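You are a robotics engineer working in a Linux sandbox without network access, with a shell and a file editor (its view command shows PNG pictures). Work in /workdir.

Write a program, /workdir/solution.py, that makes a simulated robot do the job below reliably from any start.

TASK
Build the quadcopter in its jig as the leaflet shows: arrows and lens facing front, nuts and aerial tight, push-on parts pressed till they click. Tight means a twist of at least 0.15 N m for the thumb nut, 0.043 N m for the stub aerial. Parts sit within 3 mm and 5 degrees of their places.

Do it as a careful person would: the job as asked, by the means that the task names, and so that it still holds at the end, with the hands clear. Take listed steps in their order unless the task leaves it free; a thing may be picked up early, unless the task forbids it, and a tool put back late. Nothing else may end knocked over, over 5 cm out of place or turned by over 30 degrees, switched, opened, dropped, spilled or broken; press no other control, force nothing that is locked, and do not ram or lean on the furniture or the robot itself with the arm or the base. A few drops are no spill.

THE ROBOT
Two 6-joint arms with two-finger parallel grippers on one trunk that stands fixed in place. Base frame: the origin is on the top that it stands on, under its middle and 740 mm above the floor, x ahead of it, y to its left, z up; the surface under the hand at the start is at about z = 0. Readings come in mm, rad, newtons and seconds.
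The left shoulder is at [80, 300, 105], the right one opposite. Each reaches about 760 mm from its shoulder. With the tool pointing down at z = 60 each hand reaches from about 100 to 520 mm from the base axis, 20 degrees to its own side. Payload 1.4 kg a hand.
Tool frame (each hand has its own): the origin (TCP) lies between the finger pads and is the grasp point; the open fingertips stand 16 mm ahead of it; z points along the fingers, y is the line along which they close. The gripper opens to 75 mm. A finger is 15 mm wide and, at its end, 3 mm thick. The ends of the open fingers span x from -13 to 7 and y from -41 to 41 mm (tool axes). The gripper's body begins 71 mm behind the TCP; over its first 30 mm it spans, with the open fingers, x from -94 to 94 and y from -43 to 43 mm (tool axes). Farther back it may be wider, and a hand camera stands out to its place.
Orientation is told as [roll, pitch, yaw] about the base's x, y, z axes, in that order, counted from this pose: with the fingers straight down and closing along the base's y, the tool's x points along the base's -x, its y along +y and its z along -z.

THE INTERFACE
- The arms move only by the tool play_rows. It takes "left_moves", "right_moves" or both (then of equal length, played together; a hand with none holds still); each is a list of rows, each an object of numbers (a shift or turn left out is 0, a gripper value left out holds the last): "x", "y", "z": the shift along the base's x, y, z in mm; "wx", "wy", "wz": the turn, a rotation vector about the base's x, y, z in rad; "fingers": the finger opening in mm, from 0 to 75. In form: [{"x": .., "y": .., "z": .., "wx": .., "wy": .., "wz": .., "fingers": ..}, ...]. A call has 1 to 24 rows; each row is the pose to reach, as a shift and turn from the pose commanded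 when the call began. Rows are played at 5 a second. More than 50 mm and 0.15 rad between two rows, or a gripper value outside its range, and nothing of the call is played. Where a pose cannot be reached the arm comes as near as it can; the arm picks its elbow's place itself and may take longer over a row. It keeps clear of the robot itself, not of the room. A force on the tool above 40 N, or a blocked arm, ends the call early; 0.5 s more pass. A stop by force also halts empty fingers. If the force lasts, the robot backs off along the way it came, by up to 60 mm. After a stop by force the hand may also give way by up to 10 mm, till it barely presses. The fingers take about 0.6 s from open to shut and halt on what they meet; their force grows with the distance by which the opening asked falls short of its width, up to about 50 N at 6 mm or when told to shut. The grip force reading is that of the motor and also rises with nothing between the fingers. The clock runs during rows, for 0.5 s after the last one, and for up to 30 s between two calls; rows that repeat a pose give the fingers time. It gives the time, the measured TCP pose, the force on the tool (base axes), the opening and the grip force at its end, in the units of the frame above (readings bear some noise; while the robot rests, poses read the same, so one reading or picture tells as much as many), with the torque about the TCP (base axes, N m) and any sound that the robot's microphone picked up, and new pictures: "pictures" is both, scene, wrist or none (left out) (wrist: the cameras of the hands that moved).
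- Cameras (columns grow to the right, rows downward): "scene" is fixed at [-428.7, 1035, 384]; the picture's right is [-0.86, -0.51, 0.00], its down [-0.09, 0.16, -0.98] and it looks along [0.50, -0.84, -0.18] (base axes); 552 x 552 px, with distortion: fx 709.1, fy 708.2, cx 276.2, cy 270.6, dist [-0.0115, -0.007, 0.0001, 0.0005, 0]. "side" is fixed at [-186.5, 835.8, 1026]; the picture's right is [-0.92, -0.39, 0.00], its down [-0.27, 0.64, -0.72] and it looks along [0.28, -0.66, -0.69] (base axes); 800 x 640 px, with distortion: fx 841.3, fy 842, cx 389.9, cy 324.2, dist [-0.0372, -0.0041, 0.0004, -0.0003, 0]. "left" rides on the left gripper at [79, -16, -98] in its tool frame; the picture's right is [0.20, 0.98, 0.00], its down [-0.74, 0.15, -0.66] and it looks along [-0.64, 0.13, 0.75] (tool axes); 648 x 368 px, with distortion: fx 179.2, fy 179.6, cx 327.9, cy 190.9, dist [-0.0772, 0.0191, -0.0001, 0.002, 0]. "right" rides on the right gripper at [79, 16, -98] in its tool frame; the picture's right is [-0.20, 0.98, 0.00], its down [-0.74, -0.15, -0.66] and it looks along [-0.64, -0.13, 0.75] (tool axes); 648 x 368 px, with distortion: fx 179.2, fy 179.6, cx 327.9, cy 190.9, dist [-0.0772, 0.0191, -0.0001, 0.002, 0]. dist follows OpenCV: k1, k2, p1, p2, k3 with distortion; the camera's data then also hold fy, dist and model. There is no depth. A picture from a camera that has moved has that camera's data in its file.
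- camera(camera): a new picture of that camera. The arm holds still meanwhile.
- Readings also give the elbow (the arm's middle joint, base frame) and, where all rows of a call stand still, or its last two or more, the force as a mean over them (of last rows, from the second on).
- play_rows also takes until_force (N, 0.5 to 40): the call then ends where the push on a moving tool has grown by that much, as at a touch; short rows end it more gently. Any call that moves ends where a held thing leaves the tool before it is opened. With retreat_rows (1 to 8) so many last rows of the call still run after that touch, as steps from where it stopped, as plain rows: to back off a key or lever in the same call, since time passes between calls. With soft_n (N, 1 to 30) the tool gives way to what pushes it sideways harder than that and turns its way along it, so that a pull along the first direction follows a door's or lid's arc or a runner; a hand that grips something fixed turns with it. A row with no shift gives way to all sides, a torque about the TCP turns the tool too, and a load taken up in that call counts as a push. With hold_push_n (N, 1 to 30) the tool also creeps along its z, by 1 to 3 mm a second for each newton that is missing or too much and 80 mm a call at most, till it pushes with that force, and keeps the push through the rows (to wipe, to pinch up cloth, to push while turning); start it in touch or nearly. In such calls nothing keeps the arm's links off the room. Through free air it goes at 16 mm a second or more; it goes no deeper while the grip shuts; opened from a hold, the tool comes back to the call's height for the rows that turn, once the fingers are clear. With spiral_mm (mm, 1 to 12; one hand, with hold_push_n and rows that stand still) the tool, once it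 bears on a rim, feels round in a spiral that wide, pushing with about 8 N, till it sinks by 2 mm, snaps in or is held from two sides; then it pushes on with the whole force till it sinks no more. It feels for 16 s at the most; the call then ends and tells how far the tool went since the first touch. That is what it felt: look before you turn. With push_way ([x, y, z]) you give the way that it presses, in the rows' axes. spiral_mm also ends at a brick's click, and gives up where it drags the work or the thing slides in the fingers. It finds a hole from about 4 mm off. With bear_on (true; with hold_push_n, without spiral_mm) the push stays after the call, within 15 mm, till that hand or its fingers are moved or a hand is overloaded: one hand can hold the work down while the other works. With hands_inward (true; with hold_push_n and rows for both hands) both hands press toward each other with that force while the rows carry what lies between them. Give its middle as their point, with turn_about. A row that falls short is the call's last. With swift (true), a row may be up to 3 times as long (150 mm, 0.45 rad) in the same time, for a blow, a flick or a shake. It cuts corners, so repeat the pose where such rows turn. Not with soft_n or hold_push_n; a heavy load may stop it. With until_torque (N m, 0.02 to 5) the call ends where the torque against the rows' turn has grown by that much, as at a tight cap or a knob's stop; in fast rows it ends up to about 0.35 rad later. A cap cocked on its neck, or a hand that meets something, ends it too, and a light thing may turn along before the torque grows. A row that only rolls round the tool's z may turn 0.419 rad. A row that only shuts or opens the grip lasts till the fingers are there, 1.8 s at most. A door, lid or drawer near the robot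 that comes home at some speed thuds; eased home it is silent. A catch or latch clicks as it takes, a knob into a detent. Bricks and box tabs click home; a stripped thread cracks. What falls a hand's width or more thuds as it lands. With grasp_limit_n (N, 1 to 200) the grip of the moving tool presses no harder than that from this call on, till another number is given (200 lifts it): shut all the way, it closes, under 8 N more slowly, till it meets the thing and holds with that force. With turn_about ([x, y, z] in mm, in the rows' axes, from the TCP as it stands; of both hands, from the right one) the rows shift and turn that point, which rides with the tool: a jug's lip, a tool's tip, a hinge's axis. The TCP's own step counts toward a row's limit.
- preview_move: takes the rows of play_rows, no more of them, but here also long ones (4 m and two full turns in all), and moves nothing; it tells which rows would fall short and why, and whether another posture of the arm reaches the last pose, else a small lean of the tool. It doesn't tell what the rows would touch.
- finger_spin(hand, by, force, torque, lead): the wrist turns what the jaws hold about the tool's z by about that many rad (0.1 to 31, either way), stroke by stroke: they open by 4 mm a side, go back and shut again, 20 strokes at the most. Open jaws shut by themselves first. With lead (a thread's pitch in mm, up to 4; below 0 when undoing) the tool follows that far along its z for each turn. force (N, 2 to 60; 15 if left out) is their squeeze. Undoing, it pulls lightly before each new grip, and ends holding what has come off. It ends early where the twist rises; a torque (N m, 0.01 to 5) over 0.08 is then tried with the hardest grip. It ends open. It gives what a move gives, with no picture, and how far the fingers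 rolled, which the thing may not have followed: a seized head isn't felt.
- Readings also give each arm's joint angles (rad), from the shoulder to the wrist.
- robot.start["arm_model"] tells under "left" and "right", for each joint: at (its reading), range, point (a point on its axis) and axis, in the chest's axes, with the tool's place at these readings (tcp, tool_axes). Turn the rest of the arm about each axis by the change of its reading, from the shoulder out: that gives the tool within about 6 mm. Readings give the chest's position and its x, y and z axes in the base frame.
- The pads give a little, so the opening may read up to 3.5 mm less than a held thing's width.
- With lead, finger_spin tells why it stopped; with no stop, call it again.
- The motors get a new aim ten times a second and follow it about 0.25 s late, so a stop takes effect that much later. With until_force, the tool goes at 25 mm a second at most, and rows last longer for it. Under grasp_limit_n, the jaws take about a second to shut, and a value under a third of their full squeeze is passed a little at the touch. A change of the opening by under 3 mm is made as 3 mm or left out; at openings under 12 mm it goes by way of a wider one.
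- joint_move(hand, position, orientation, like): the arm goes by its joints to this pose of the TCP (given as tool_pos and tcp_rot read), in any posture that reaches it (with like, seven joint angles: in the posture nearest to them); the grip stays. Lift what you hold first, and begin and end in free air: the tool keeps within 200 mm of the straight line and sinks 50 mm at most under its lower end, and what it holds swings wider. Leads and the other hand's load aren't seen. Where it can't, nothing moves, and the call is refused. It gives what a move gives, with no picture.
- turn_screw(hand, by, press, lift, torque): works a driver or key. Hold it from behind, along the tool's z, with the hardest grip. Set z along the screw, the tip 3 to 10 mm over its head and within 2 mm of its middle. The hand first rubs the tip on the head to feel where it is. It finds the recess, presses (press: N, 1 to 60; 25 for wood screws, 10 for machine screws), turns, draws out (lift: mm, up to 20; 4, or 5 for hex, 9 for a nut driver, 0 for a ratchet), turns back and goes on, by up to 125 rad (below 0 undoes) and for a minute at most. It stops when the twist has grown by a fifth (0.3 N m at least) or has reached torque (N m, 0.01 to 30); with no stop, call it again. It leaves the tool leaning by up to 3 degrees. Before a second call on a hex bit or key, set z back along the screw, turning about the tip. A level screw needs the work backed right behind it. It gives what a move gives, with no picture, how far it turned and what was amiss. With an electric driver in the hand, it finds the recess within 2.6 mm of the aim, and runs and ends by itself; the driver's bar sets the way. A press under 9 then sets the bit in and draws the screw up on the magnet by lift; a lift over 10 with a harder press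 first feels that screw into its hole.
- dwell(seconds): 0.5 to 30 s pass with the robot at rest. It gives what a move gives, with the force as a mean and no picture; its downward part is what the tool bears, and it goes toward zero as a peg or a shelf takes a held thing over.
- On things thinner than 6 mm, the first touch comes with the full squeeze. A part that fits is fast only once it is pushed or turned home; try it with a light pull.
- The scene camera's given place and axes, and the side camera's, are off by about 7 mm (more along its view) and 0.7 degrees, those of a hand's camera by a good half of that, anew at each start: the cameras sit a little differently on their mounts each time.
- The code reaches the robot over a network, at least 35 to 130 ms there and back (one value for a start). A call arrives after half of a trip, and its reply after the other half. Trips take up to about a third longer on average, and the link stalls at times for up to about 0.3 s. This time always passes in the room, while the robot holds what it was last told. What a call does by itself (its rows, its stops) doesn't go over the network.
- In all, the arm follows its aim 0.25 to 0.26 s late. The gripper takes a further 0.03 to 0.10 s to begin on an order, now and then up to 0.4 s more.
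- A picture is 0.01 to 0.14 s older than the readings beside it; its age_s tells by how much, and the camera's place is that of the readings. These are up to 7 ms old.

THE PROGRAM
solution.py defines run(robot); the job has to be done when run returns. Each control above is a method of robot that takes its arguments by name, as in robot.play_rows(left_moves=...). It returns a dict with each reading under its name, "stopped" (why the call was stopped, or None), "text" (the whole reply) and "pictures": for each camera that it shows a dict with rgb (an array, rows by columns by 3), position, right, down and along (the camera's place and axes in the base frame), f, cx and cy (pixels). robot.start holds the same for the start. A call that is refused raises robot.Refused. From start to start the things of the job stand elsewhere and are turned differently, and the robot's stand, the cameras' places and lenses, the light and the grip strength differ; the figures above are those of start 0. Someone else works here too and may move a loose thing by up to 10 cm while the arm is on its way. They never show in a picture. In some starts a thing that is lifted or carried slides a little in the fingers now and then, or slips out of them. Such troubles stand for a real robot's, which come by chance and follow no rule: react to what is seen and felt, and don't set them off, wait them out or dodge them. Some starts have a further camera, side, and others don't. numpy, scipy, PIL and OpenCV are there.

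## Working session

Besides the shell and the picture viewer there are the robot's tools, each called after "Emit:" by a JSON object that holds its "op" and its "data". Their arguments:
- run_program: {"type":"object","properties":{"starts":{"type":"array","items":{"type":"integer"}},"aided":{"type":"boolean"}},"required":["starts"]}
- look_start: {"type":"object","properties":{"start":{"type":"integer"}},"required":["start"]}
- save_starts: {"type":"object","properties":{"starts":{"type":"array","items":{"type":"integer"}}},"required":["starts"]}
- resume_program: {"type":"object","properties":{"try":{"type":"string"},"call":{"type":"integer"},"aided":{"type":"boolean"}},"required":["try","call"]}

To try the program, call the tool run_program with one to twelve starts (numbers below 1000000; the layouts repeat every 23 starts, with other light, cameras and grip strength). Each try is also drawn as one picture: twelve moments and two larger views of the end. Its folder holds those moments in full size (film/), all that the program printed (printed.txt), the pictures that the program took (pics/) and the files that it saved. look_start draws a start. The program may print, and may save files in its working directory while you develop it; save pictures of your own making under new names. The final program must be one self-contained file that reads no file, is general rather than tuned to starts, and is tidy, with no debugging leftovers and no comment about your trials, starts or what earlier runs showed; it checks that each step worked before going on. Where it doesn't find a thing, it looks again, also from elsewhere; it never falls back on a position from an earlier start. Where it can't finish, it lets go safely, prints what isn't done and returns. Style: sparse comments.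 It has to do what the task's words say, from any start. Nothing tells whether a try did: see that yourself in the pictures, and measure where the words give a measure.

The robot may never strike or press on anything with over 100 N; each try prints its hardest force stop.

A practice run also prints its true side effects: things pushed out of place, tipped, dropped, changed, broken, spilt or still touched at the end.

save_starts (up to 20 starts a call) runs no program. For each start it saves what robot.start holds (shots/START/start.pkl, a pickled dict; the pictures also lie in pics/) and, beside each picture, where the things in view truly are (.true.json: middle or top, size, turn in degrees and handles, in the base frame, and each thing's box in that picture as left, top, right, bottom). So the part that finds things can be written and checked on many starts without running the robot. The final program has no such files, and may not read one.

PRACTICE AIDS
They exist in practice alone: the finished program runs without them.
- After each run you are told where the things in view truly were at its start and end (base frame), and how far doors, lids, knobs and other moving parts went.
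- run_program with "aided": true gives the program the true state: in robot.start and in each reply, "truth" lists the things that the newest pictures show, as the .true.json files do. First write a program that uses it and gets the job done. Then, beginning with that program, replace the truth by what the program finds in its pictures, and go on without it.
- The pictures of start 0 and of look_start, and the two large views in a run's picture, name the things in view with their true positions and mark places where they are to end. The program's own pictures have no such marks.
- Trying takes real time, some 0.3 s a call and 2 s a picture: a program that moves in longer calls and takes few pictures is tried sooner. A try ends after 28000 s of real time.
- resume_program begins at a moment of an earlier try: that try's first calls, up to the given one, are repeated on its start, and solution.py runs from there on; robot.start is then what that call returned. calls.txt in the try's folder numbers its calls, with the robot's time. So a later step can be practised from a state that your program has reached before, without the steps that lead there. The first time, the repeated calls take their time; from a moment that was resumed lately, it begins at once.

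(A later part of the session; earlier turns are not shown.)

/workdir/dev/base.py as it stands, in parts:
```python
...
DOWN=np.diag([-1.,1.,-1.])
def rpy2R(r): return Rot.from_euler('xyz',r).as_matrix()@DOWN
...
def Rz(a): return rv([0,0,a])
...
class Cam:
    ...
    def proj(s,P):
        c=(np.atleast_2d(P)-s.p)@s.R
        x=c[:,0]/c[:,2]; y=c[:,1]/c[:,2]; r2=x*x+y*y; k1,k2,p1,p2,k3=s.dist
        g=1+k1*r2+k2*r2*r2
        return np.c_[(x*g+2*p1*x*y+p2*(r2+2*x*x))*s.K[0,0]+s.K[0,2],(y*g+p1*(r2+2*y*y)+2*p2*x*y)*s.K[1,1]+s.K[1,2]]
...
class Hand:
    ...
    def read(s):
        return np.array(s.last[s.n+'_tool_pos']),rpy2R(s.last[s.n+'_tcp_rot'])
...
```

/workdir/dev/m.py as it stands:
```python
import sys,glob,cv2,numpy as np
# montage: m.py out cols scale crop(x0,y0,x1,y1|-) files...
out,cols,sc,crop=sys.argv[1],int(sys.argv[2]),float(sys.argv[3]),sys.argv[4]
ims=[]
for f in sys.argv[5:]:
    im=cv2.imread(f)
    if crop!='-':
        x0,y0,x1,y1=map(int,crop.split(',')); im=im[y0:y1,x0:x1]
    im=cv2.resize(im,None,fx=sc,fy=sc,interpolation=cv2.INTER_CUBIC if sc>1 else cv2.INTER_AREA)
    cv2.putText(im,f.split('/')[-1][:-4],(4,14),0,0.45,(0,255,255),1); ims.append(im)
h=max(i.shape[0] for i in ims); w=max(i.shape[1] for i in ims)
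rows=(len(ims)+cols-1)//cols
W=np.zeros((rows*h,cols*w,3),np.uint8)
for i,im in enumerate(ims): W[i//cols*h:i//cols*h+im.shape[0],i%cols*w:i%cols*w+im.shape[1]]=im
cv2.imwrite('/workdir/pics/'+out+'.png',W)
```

Emit:
{"op": "run_program", "data": {"starts": [0]}}

```text
start 0: the program ran to its end; ended at 118 s after 73 calls; force stops 0; side effects: none; picture: runs/005_start0/film.png
truly, at the start (base frame, mm): motor arm middle [304.0, 113.0, 14.0], turned -177.0 degrees; motor arm middle [166.0, 13.0, 14.0], turned -161.0 degrees; motor arm middle [453.0, 48.0, 14.0], turned 169.0 degrees; motor arm middle [396.0, 188.0, 14.0], turned 98.0 degrees; power board middle [108.0, -134.0, 10.0], turned -150.0 degrees; small battery middle [489.0, 198.0, 13.0], turned 88.0 degrees; thumb nut middle [342.0, 157.0, 10.0], turned -91.0 degrees; thumb nut middle [250.0, 210.0, 10.0], turned -90.0 degrees; thumb nut middle [295.0, 269.0, 10.0], turned -129.0 degrees; thumb nut middle [238.0, 267.0, 10.0], turned -121.0 degrees; flight controller middle [548.0, -389.0, 5.0], turned 136.0 degrees; dome cover middle [246.0, -215.0, 20.0], turned -71.0 degrees; nose camera middle [160.0, 114.0, 12.0], turned 71.0 degrees; stub aerial middle [364.0, 319.0, 7.0], turned -75.0 degrees; positioning puck middle [421.0, -238.0, 12.0], turned -117.0 degrees; teal propeller middle [472.0, -350.0, 9.0], turned -137.0 degrees
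truly, at the end (base frame, mm): motor arm middle [304.0, 113.0, 14.0], turned -177.0 degrees; motor arm middle [166.0, 13.0, 14.0], turned -161.0 degrees; motor arm middle [453.0, 48.0, 14.0], turned 169.0 degrees; motor arm middle [396.0, 188.0, 14.0], turned 98.0 degrees; power board middle [108.0, -134.0, 10.0], turned -150.0 degrees; small battery middle [489.0, 198.0, 13.0], turned 88.0 degrees; thumb nut middle [342.0, 157.0, 10.0], turned -91.0 degrees; thumb nut middle [250.0, 210.0, 10.0], turned -90.0 degrees; thumb nut middle [295.0, 269.0, 10.0], turned -129.0 degrees; thumb nut middle [238.0, 267.0, 10.0], turned -121.0 degrees; flight controller middle [548.0, -389.0, 5.0], turned 136.0 degrees; dome cover middle [246.0, -215.0, 20.0], turned -71.0 degrees; nose camera middle [160.0, 114.0, 12.0], turned 71.0 degrees; stub aerial middle [364.0, 319.0, 7.0], turned -75.0 degrees; positioning puck middle [421.0, -238.0, 12.0], turned -117.0 degrees; teal propeller middle [472.0, -350.0, 9.0], turned -137.0 degrees
none left -2.6621700546672264
```

```bash
cd /workdir; ls runs/005_start0; cat > dev/dump.py <<'EOF'
import pickle,sys,cv2,os,shutil
L=pickle.load(open(sys.argv[1]+'/log.pkl','rb'))
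shutil.rmtree('pics/d',ignore_errors=True); os.makedirs('pics/d')
for i,e in enumerate(L): cv2.imwrite('pics/d/%02d.png'%i,e['pic']['rgb'][:,:,::-1])
print([(i,e['tag'],e['hand'][0]) for i,e in enumerate(L)])
EOF
python3 dev/dump.py runs/005_start0;  python3 dev/m.py a 2 1.2 - pics/d/0[0-3].png pics/d/0[4,9].png
```

```text
calls.txt
film
film.png
log.pkl
pics
printed.txt
solution.py
[(0, 'grip', 'r'), (1, 'grip', 'r'), (2, 'grip', 'r'), (3, 'grip', 'r'), (4, 'fing', 'l'), (5, 'fing', 'r'), (6, 'fing', 'l'), (7, 'fing', 'r'), (8, 'fing', 'l'), (9, 'fing', 'r'), (10, 'fing', 'l'), (11, 'fing', 'r'), (12, 'fing', 'l'), (13, 'fing', 'r'), (14, 'jig', 'r'), (15, 'jig', 'r'), (16, 'jig', 'r'), (17, 'jig', 'r'), (18, 'jig', 'r'), (19, 'jig', 'r'), (20, 'jig', 'r'), (21, 'jig', 'r'), (22, 'jig', 'r'), (23, 'jig', 'r'), (24, 'jig', 'r'), (25, 'jig', 'r'), (26, 'jig', 'r'), (27, 'jig', 'r'), (28, 'jig', 'r'), (29, 'jig', 'r'), (30, 'jig', 'r'), (31, 'jig', 'r'), (32, 'jig', 'r'), (33, 'jig', 'r'), (34, 'jig', 'r'), (35, 'jig', 'r'), (36, 'jig', 'r'), (37, 'jig', 'r'), (38, 'jig', 'r'), (39, 'jig', 'r'), (40, 'jig', 'l'), (41, 'jig', 'l'), (42, 'jig', 'l'), (43, 'jig', 'l'), (44, 'jig', 'l'), (45, 'jig', 'l'), (46, 'jig', 'l'), (47, 'jig', 'l'), (48, 'jig', 'l'), (49, 'jig', 'l'), (50, 'jig', 'l'), (51, 'jig', 'l'), (52, 'jig', 'l')]
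```

View /workdir/pics/a.png

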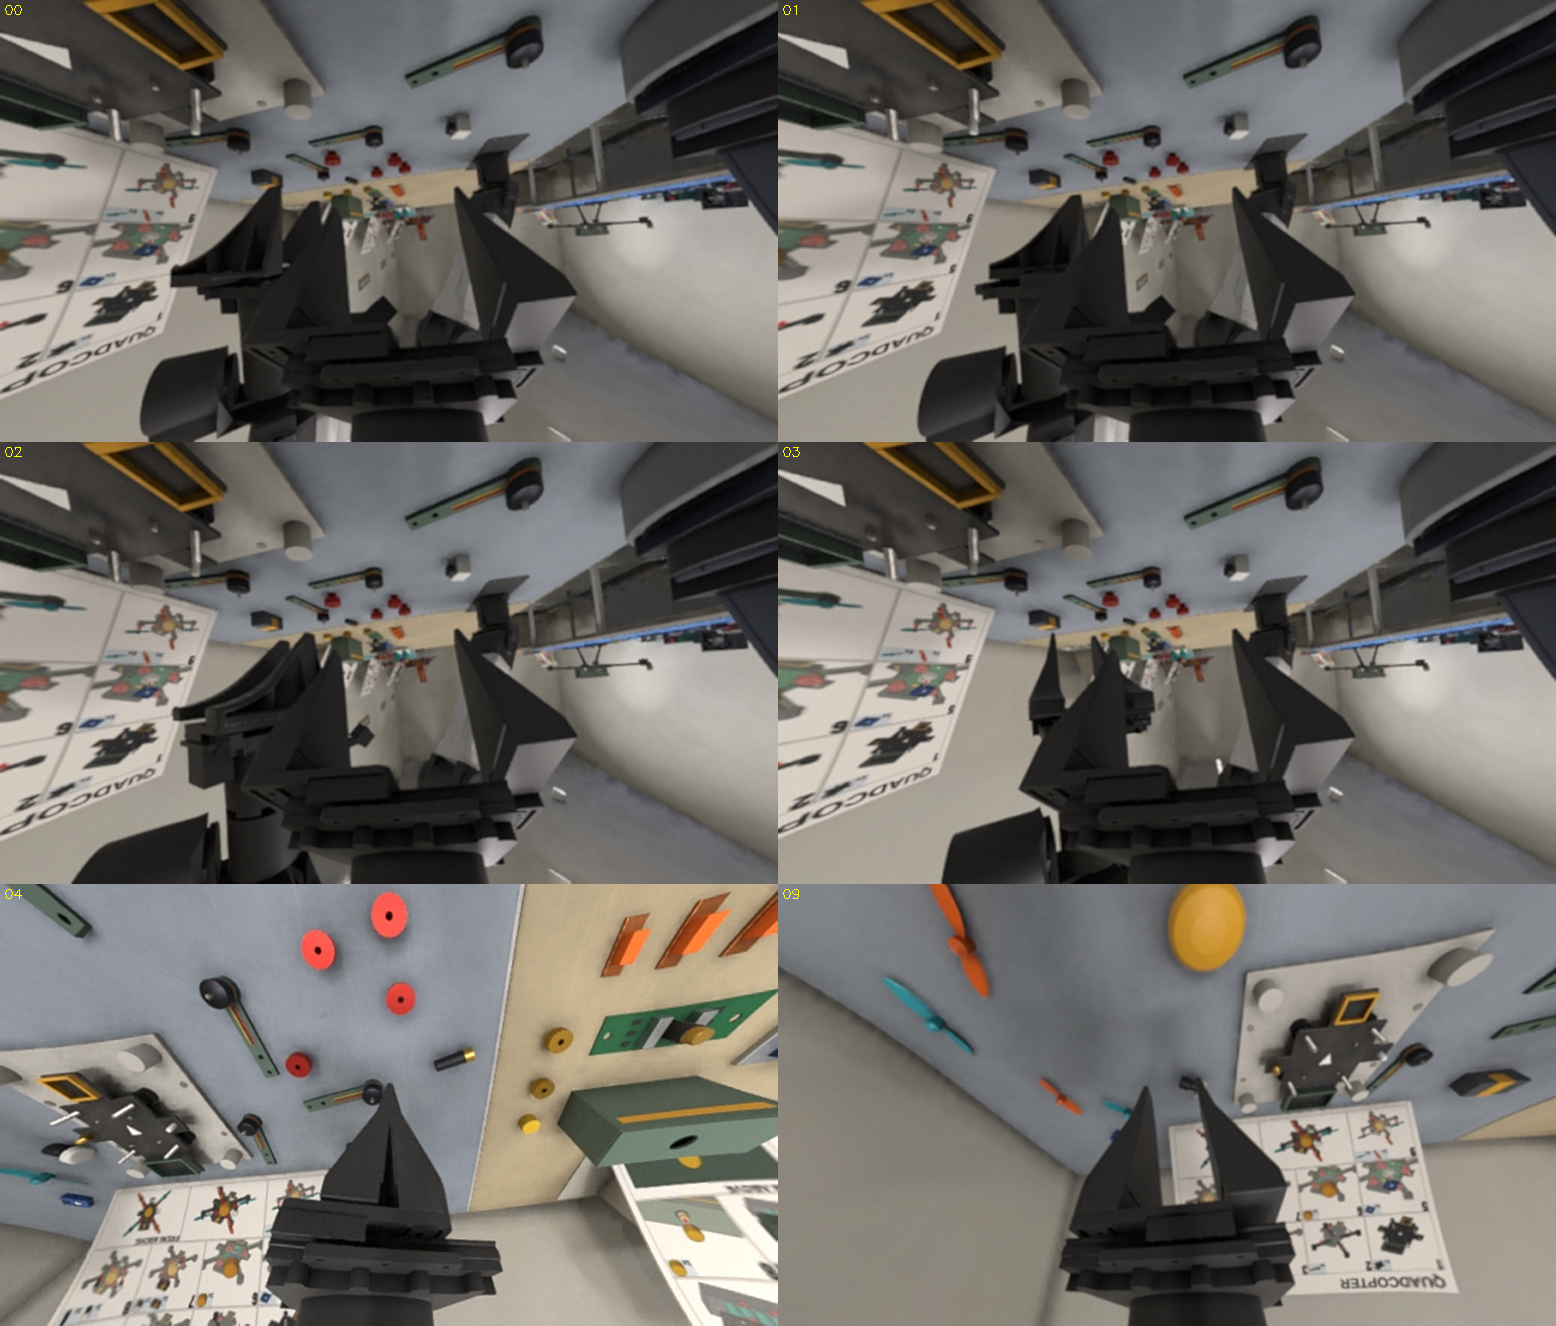

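```bash
cd /workdir; cat >> dev/base.py <<'EOF'
def rectify(c,o,a,b,ra,rb,S,grid=10):
    A=np.arange(ra[0],ra[1],1/S*np.sign(ra[1]-ra[0])); B=np.arange(rb[0],rb[1],1/S*np.sign(rb[1]-rb[0]))
    P=np.array(o)+A[None,:,None]*np.array(a)+B[:,None,None]*np.array(b)
    uv=c.proj(P.reshape(-1,3)).reshape(*P.shape[:2],2).astype(np.float32)
    im=cv2.remap(c.rgb,uv[...,0],uv[...,1],cv2.INTER_CUBIC)
    im=(255*(im/255.)**0.7).astype(np.uint8)
    if grid:
        for v in range(int(np.ceil(min(ra)/grid))*grid,int(max(ra))+1,grid):
            x=int(abs(v-ra[0])*S); cv2.putText(im,str(v),(x-6,10),0,0.3,(255,255,0),1)
            for w in range(int(np.ceil(min(rb)/grid))*grid,int(max(rb))+1,grid):
                y=int(abs(w-rb[0])*S)
                if x<im.shape[1] and y<im.shape[0]: im[y:y+2,x:x+2]=(0,255,255)
        for w in range(int(np.ceil(min(rb)/grid))*grid,int(max(rb))+1,grid): cv2.putText(im,str(w),(0,int(abs(w-rb[0])*S)+3),0,0.3,(255,255,0),1)
    return im[:,:,::-1].copy()
EOF
cat > dev/t.py <<'EOF'
exec(open('dev/base.py').read())
L=pickle.load(open('runs/005_start0/log.pkl','rb'))
ims=[]
for i,y in [(0,-37.5),(1,0)]:
    e=L[i]; c=Cam(e['pic']); p=np.array(e['left_tool_pos']); R=rpy2R(e['left_tcp_rot'])
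    ims.append(rectify(c,p+R[:,1]*y,R[:,0],R[:,2],(-130,20),(-130,30),3.5))
e=L[3]; c=Cam(e['pic']); p=np.array(e['left_tool_pos']); R=rpy2R(e['left_tcp_rot'])
ims.append(rectify(c,p-R[:,0]*10,R[:,1],R[:,2],(-75,75),(-130,30),3.5))
cv2.imwrite('pics/a.png',np.hstack(ims))
EOF
python3 dev/t.py;  python3 dev/m.py b 3 0.85 - pics/d/{14,18,21,25,28,31,34,37,41,44,47,50}.png
```

```text
Traceback (most recent call last):
  File "/workdir/dev/t.py", line 5, in <module>
    e=L[i]; c=Cam(e['pic']); p=np.array(e['left_tool_pos']); R=rpy2R(e['left_tcp_rot'])
                                        ~^^^^^^^^^^^^^^^^^
KeyError: 'left_tool_pos'
```

View /workdir/pics/a.png

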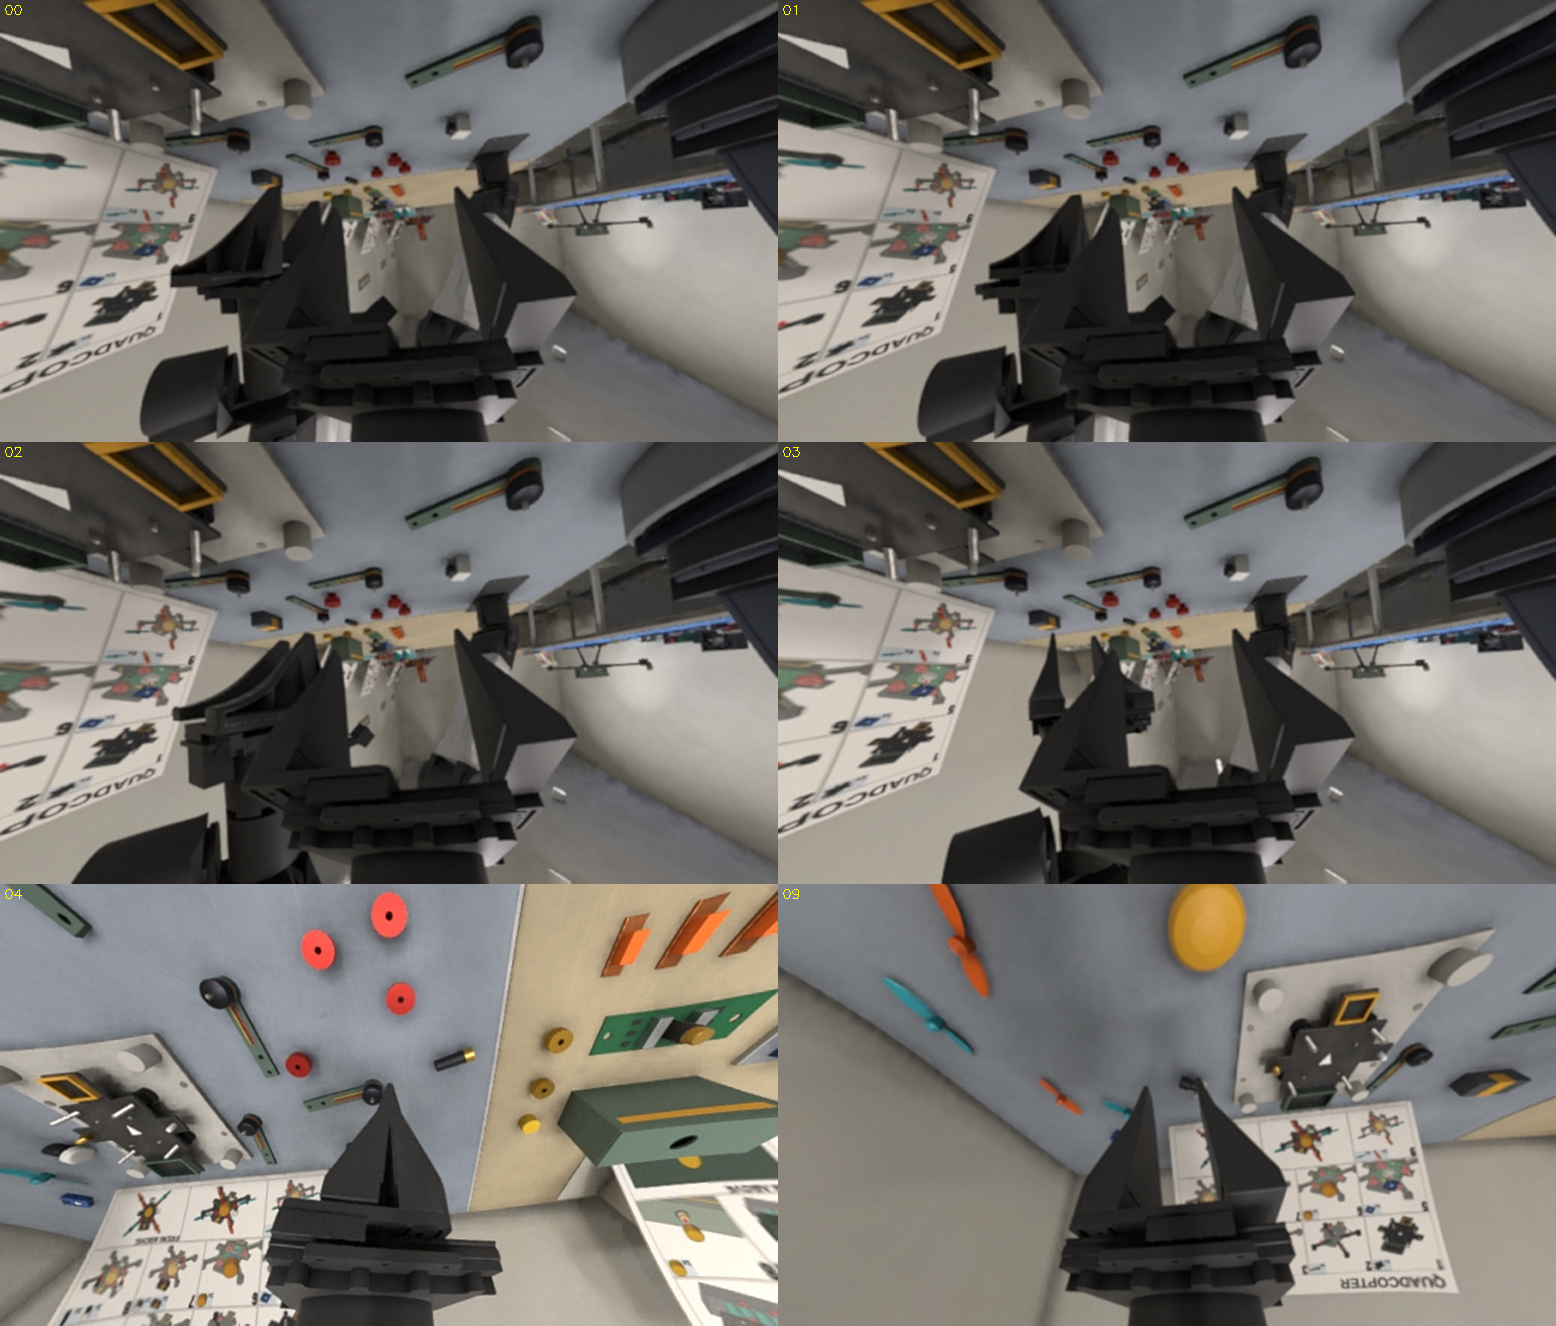

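View /workdir/pics/b.png

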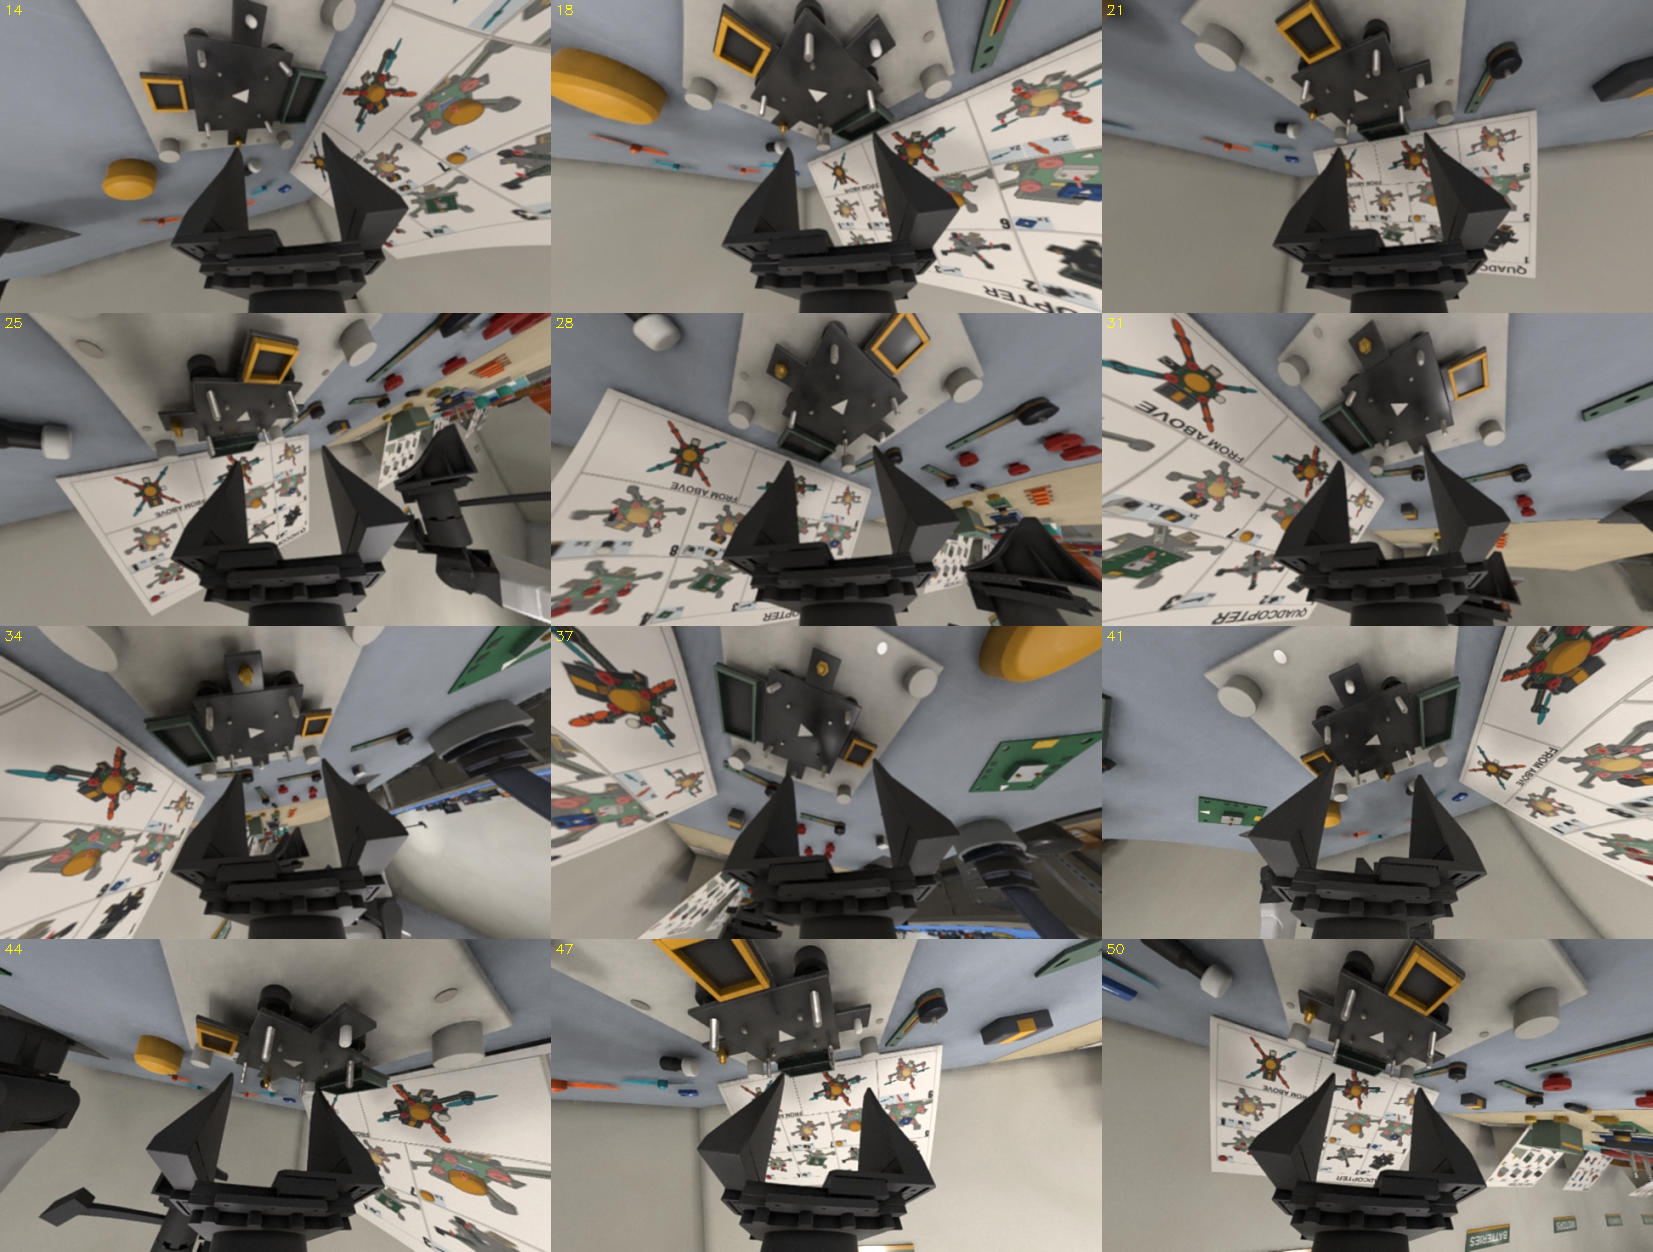

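```bash
cd /workdir; cat > dev/t.py <<'EOF'
exec(open('dev/base.py').read())
L=pickle.load(open('runs/005_start0/log.pkl','rb'))
ims=[]
p=np.array([345,50,100.]);R=DOWN
for i,y in [(0,-37.5),(1,0)]:
    e=L[i]; c=Cam(e['pic'])
    ims.append(rectify(c,p+R[:,1]*y,R[:,0],R[:,2],(-140,20),(-120,30),3))
e=L[3]; c=Cam(e['pic']); R=Rz(-2.3)@DOWN
ims.append(rectify(c,p-R[:,0]*10,R[:,1],R[:,2],(-80,80),(-120,30),3))
top=np.hstack(ims)
ims=[rectify(Cam(L[i]['pic']),[390,-85,25],[0,1,0],[1,0,0],(120,-120),(120,-120),3,20) for i in (37,28)]
cv2.imwrite('pics/a.png',np.vstack([top,np.hstack(ims)]))
EOF
python3 dev/t.py
```

```text
(no output)
```

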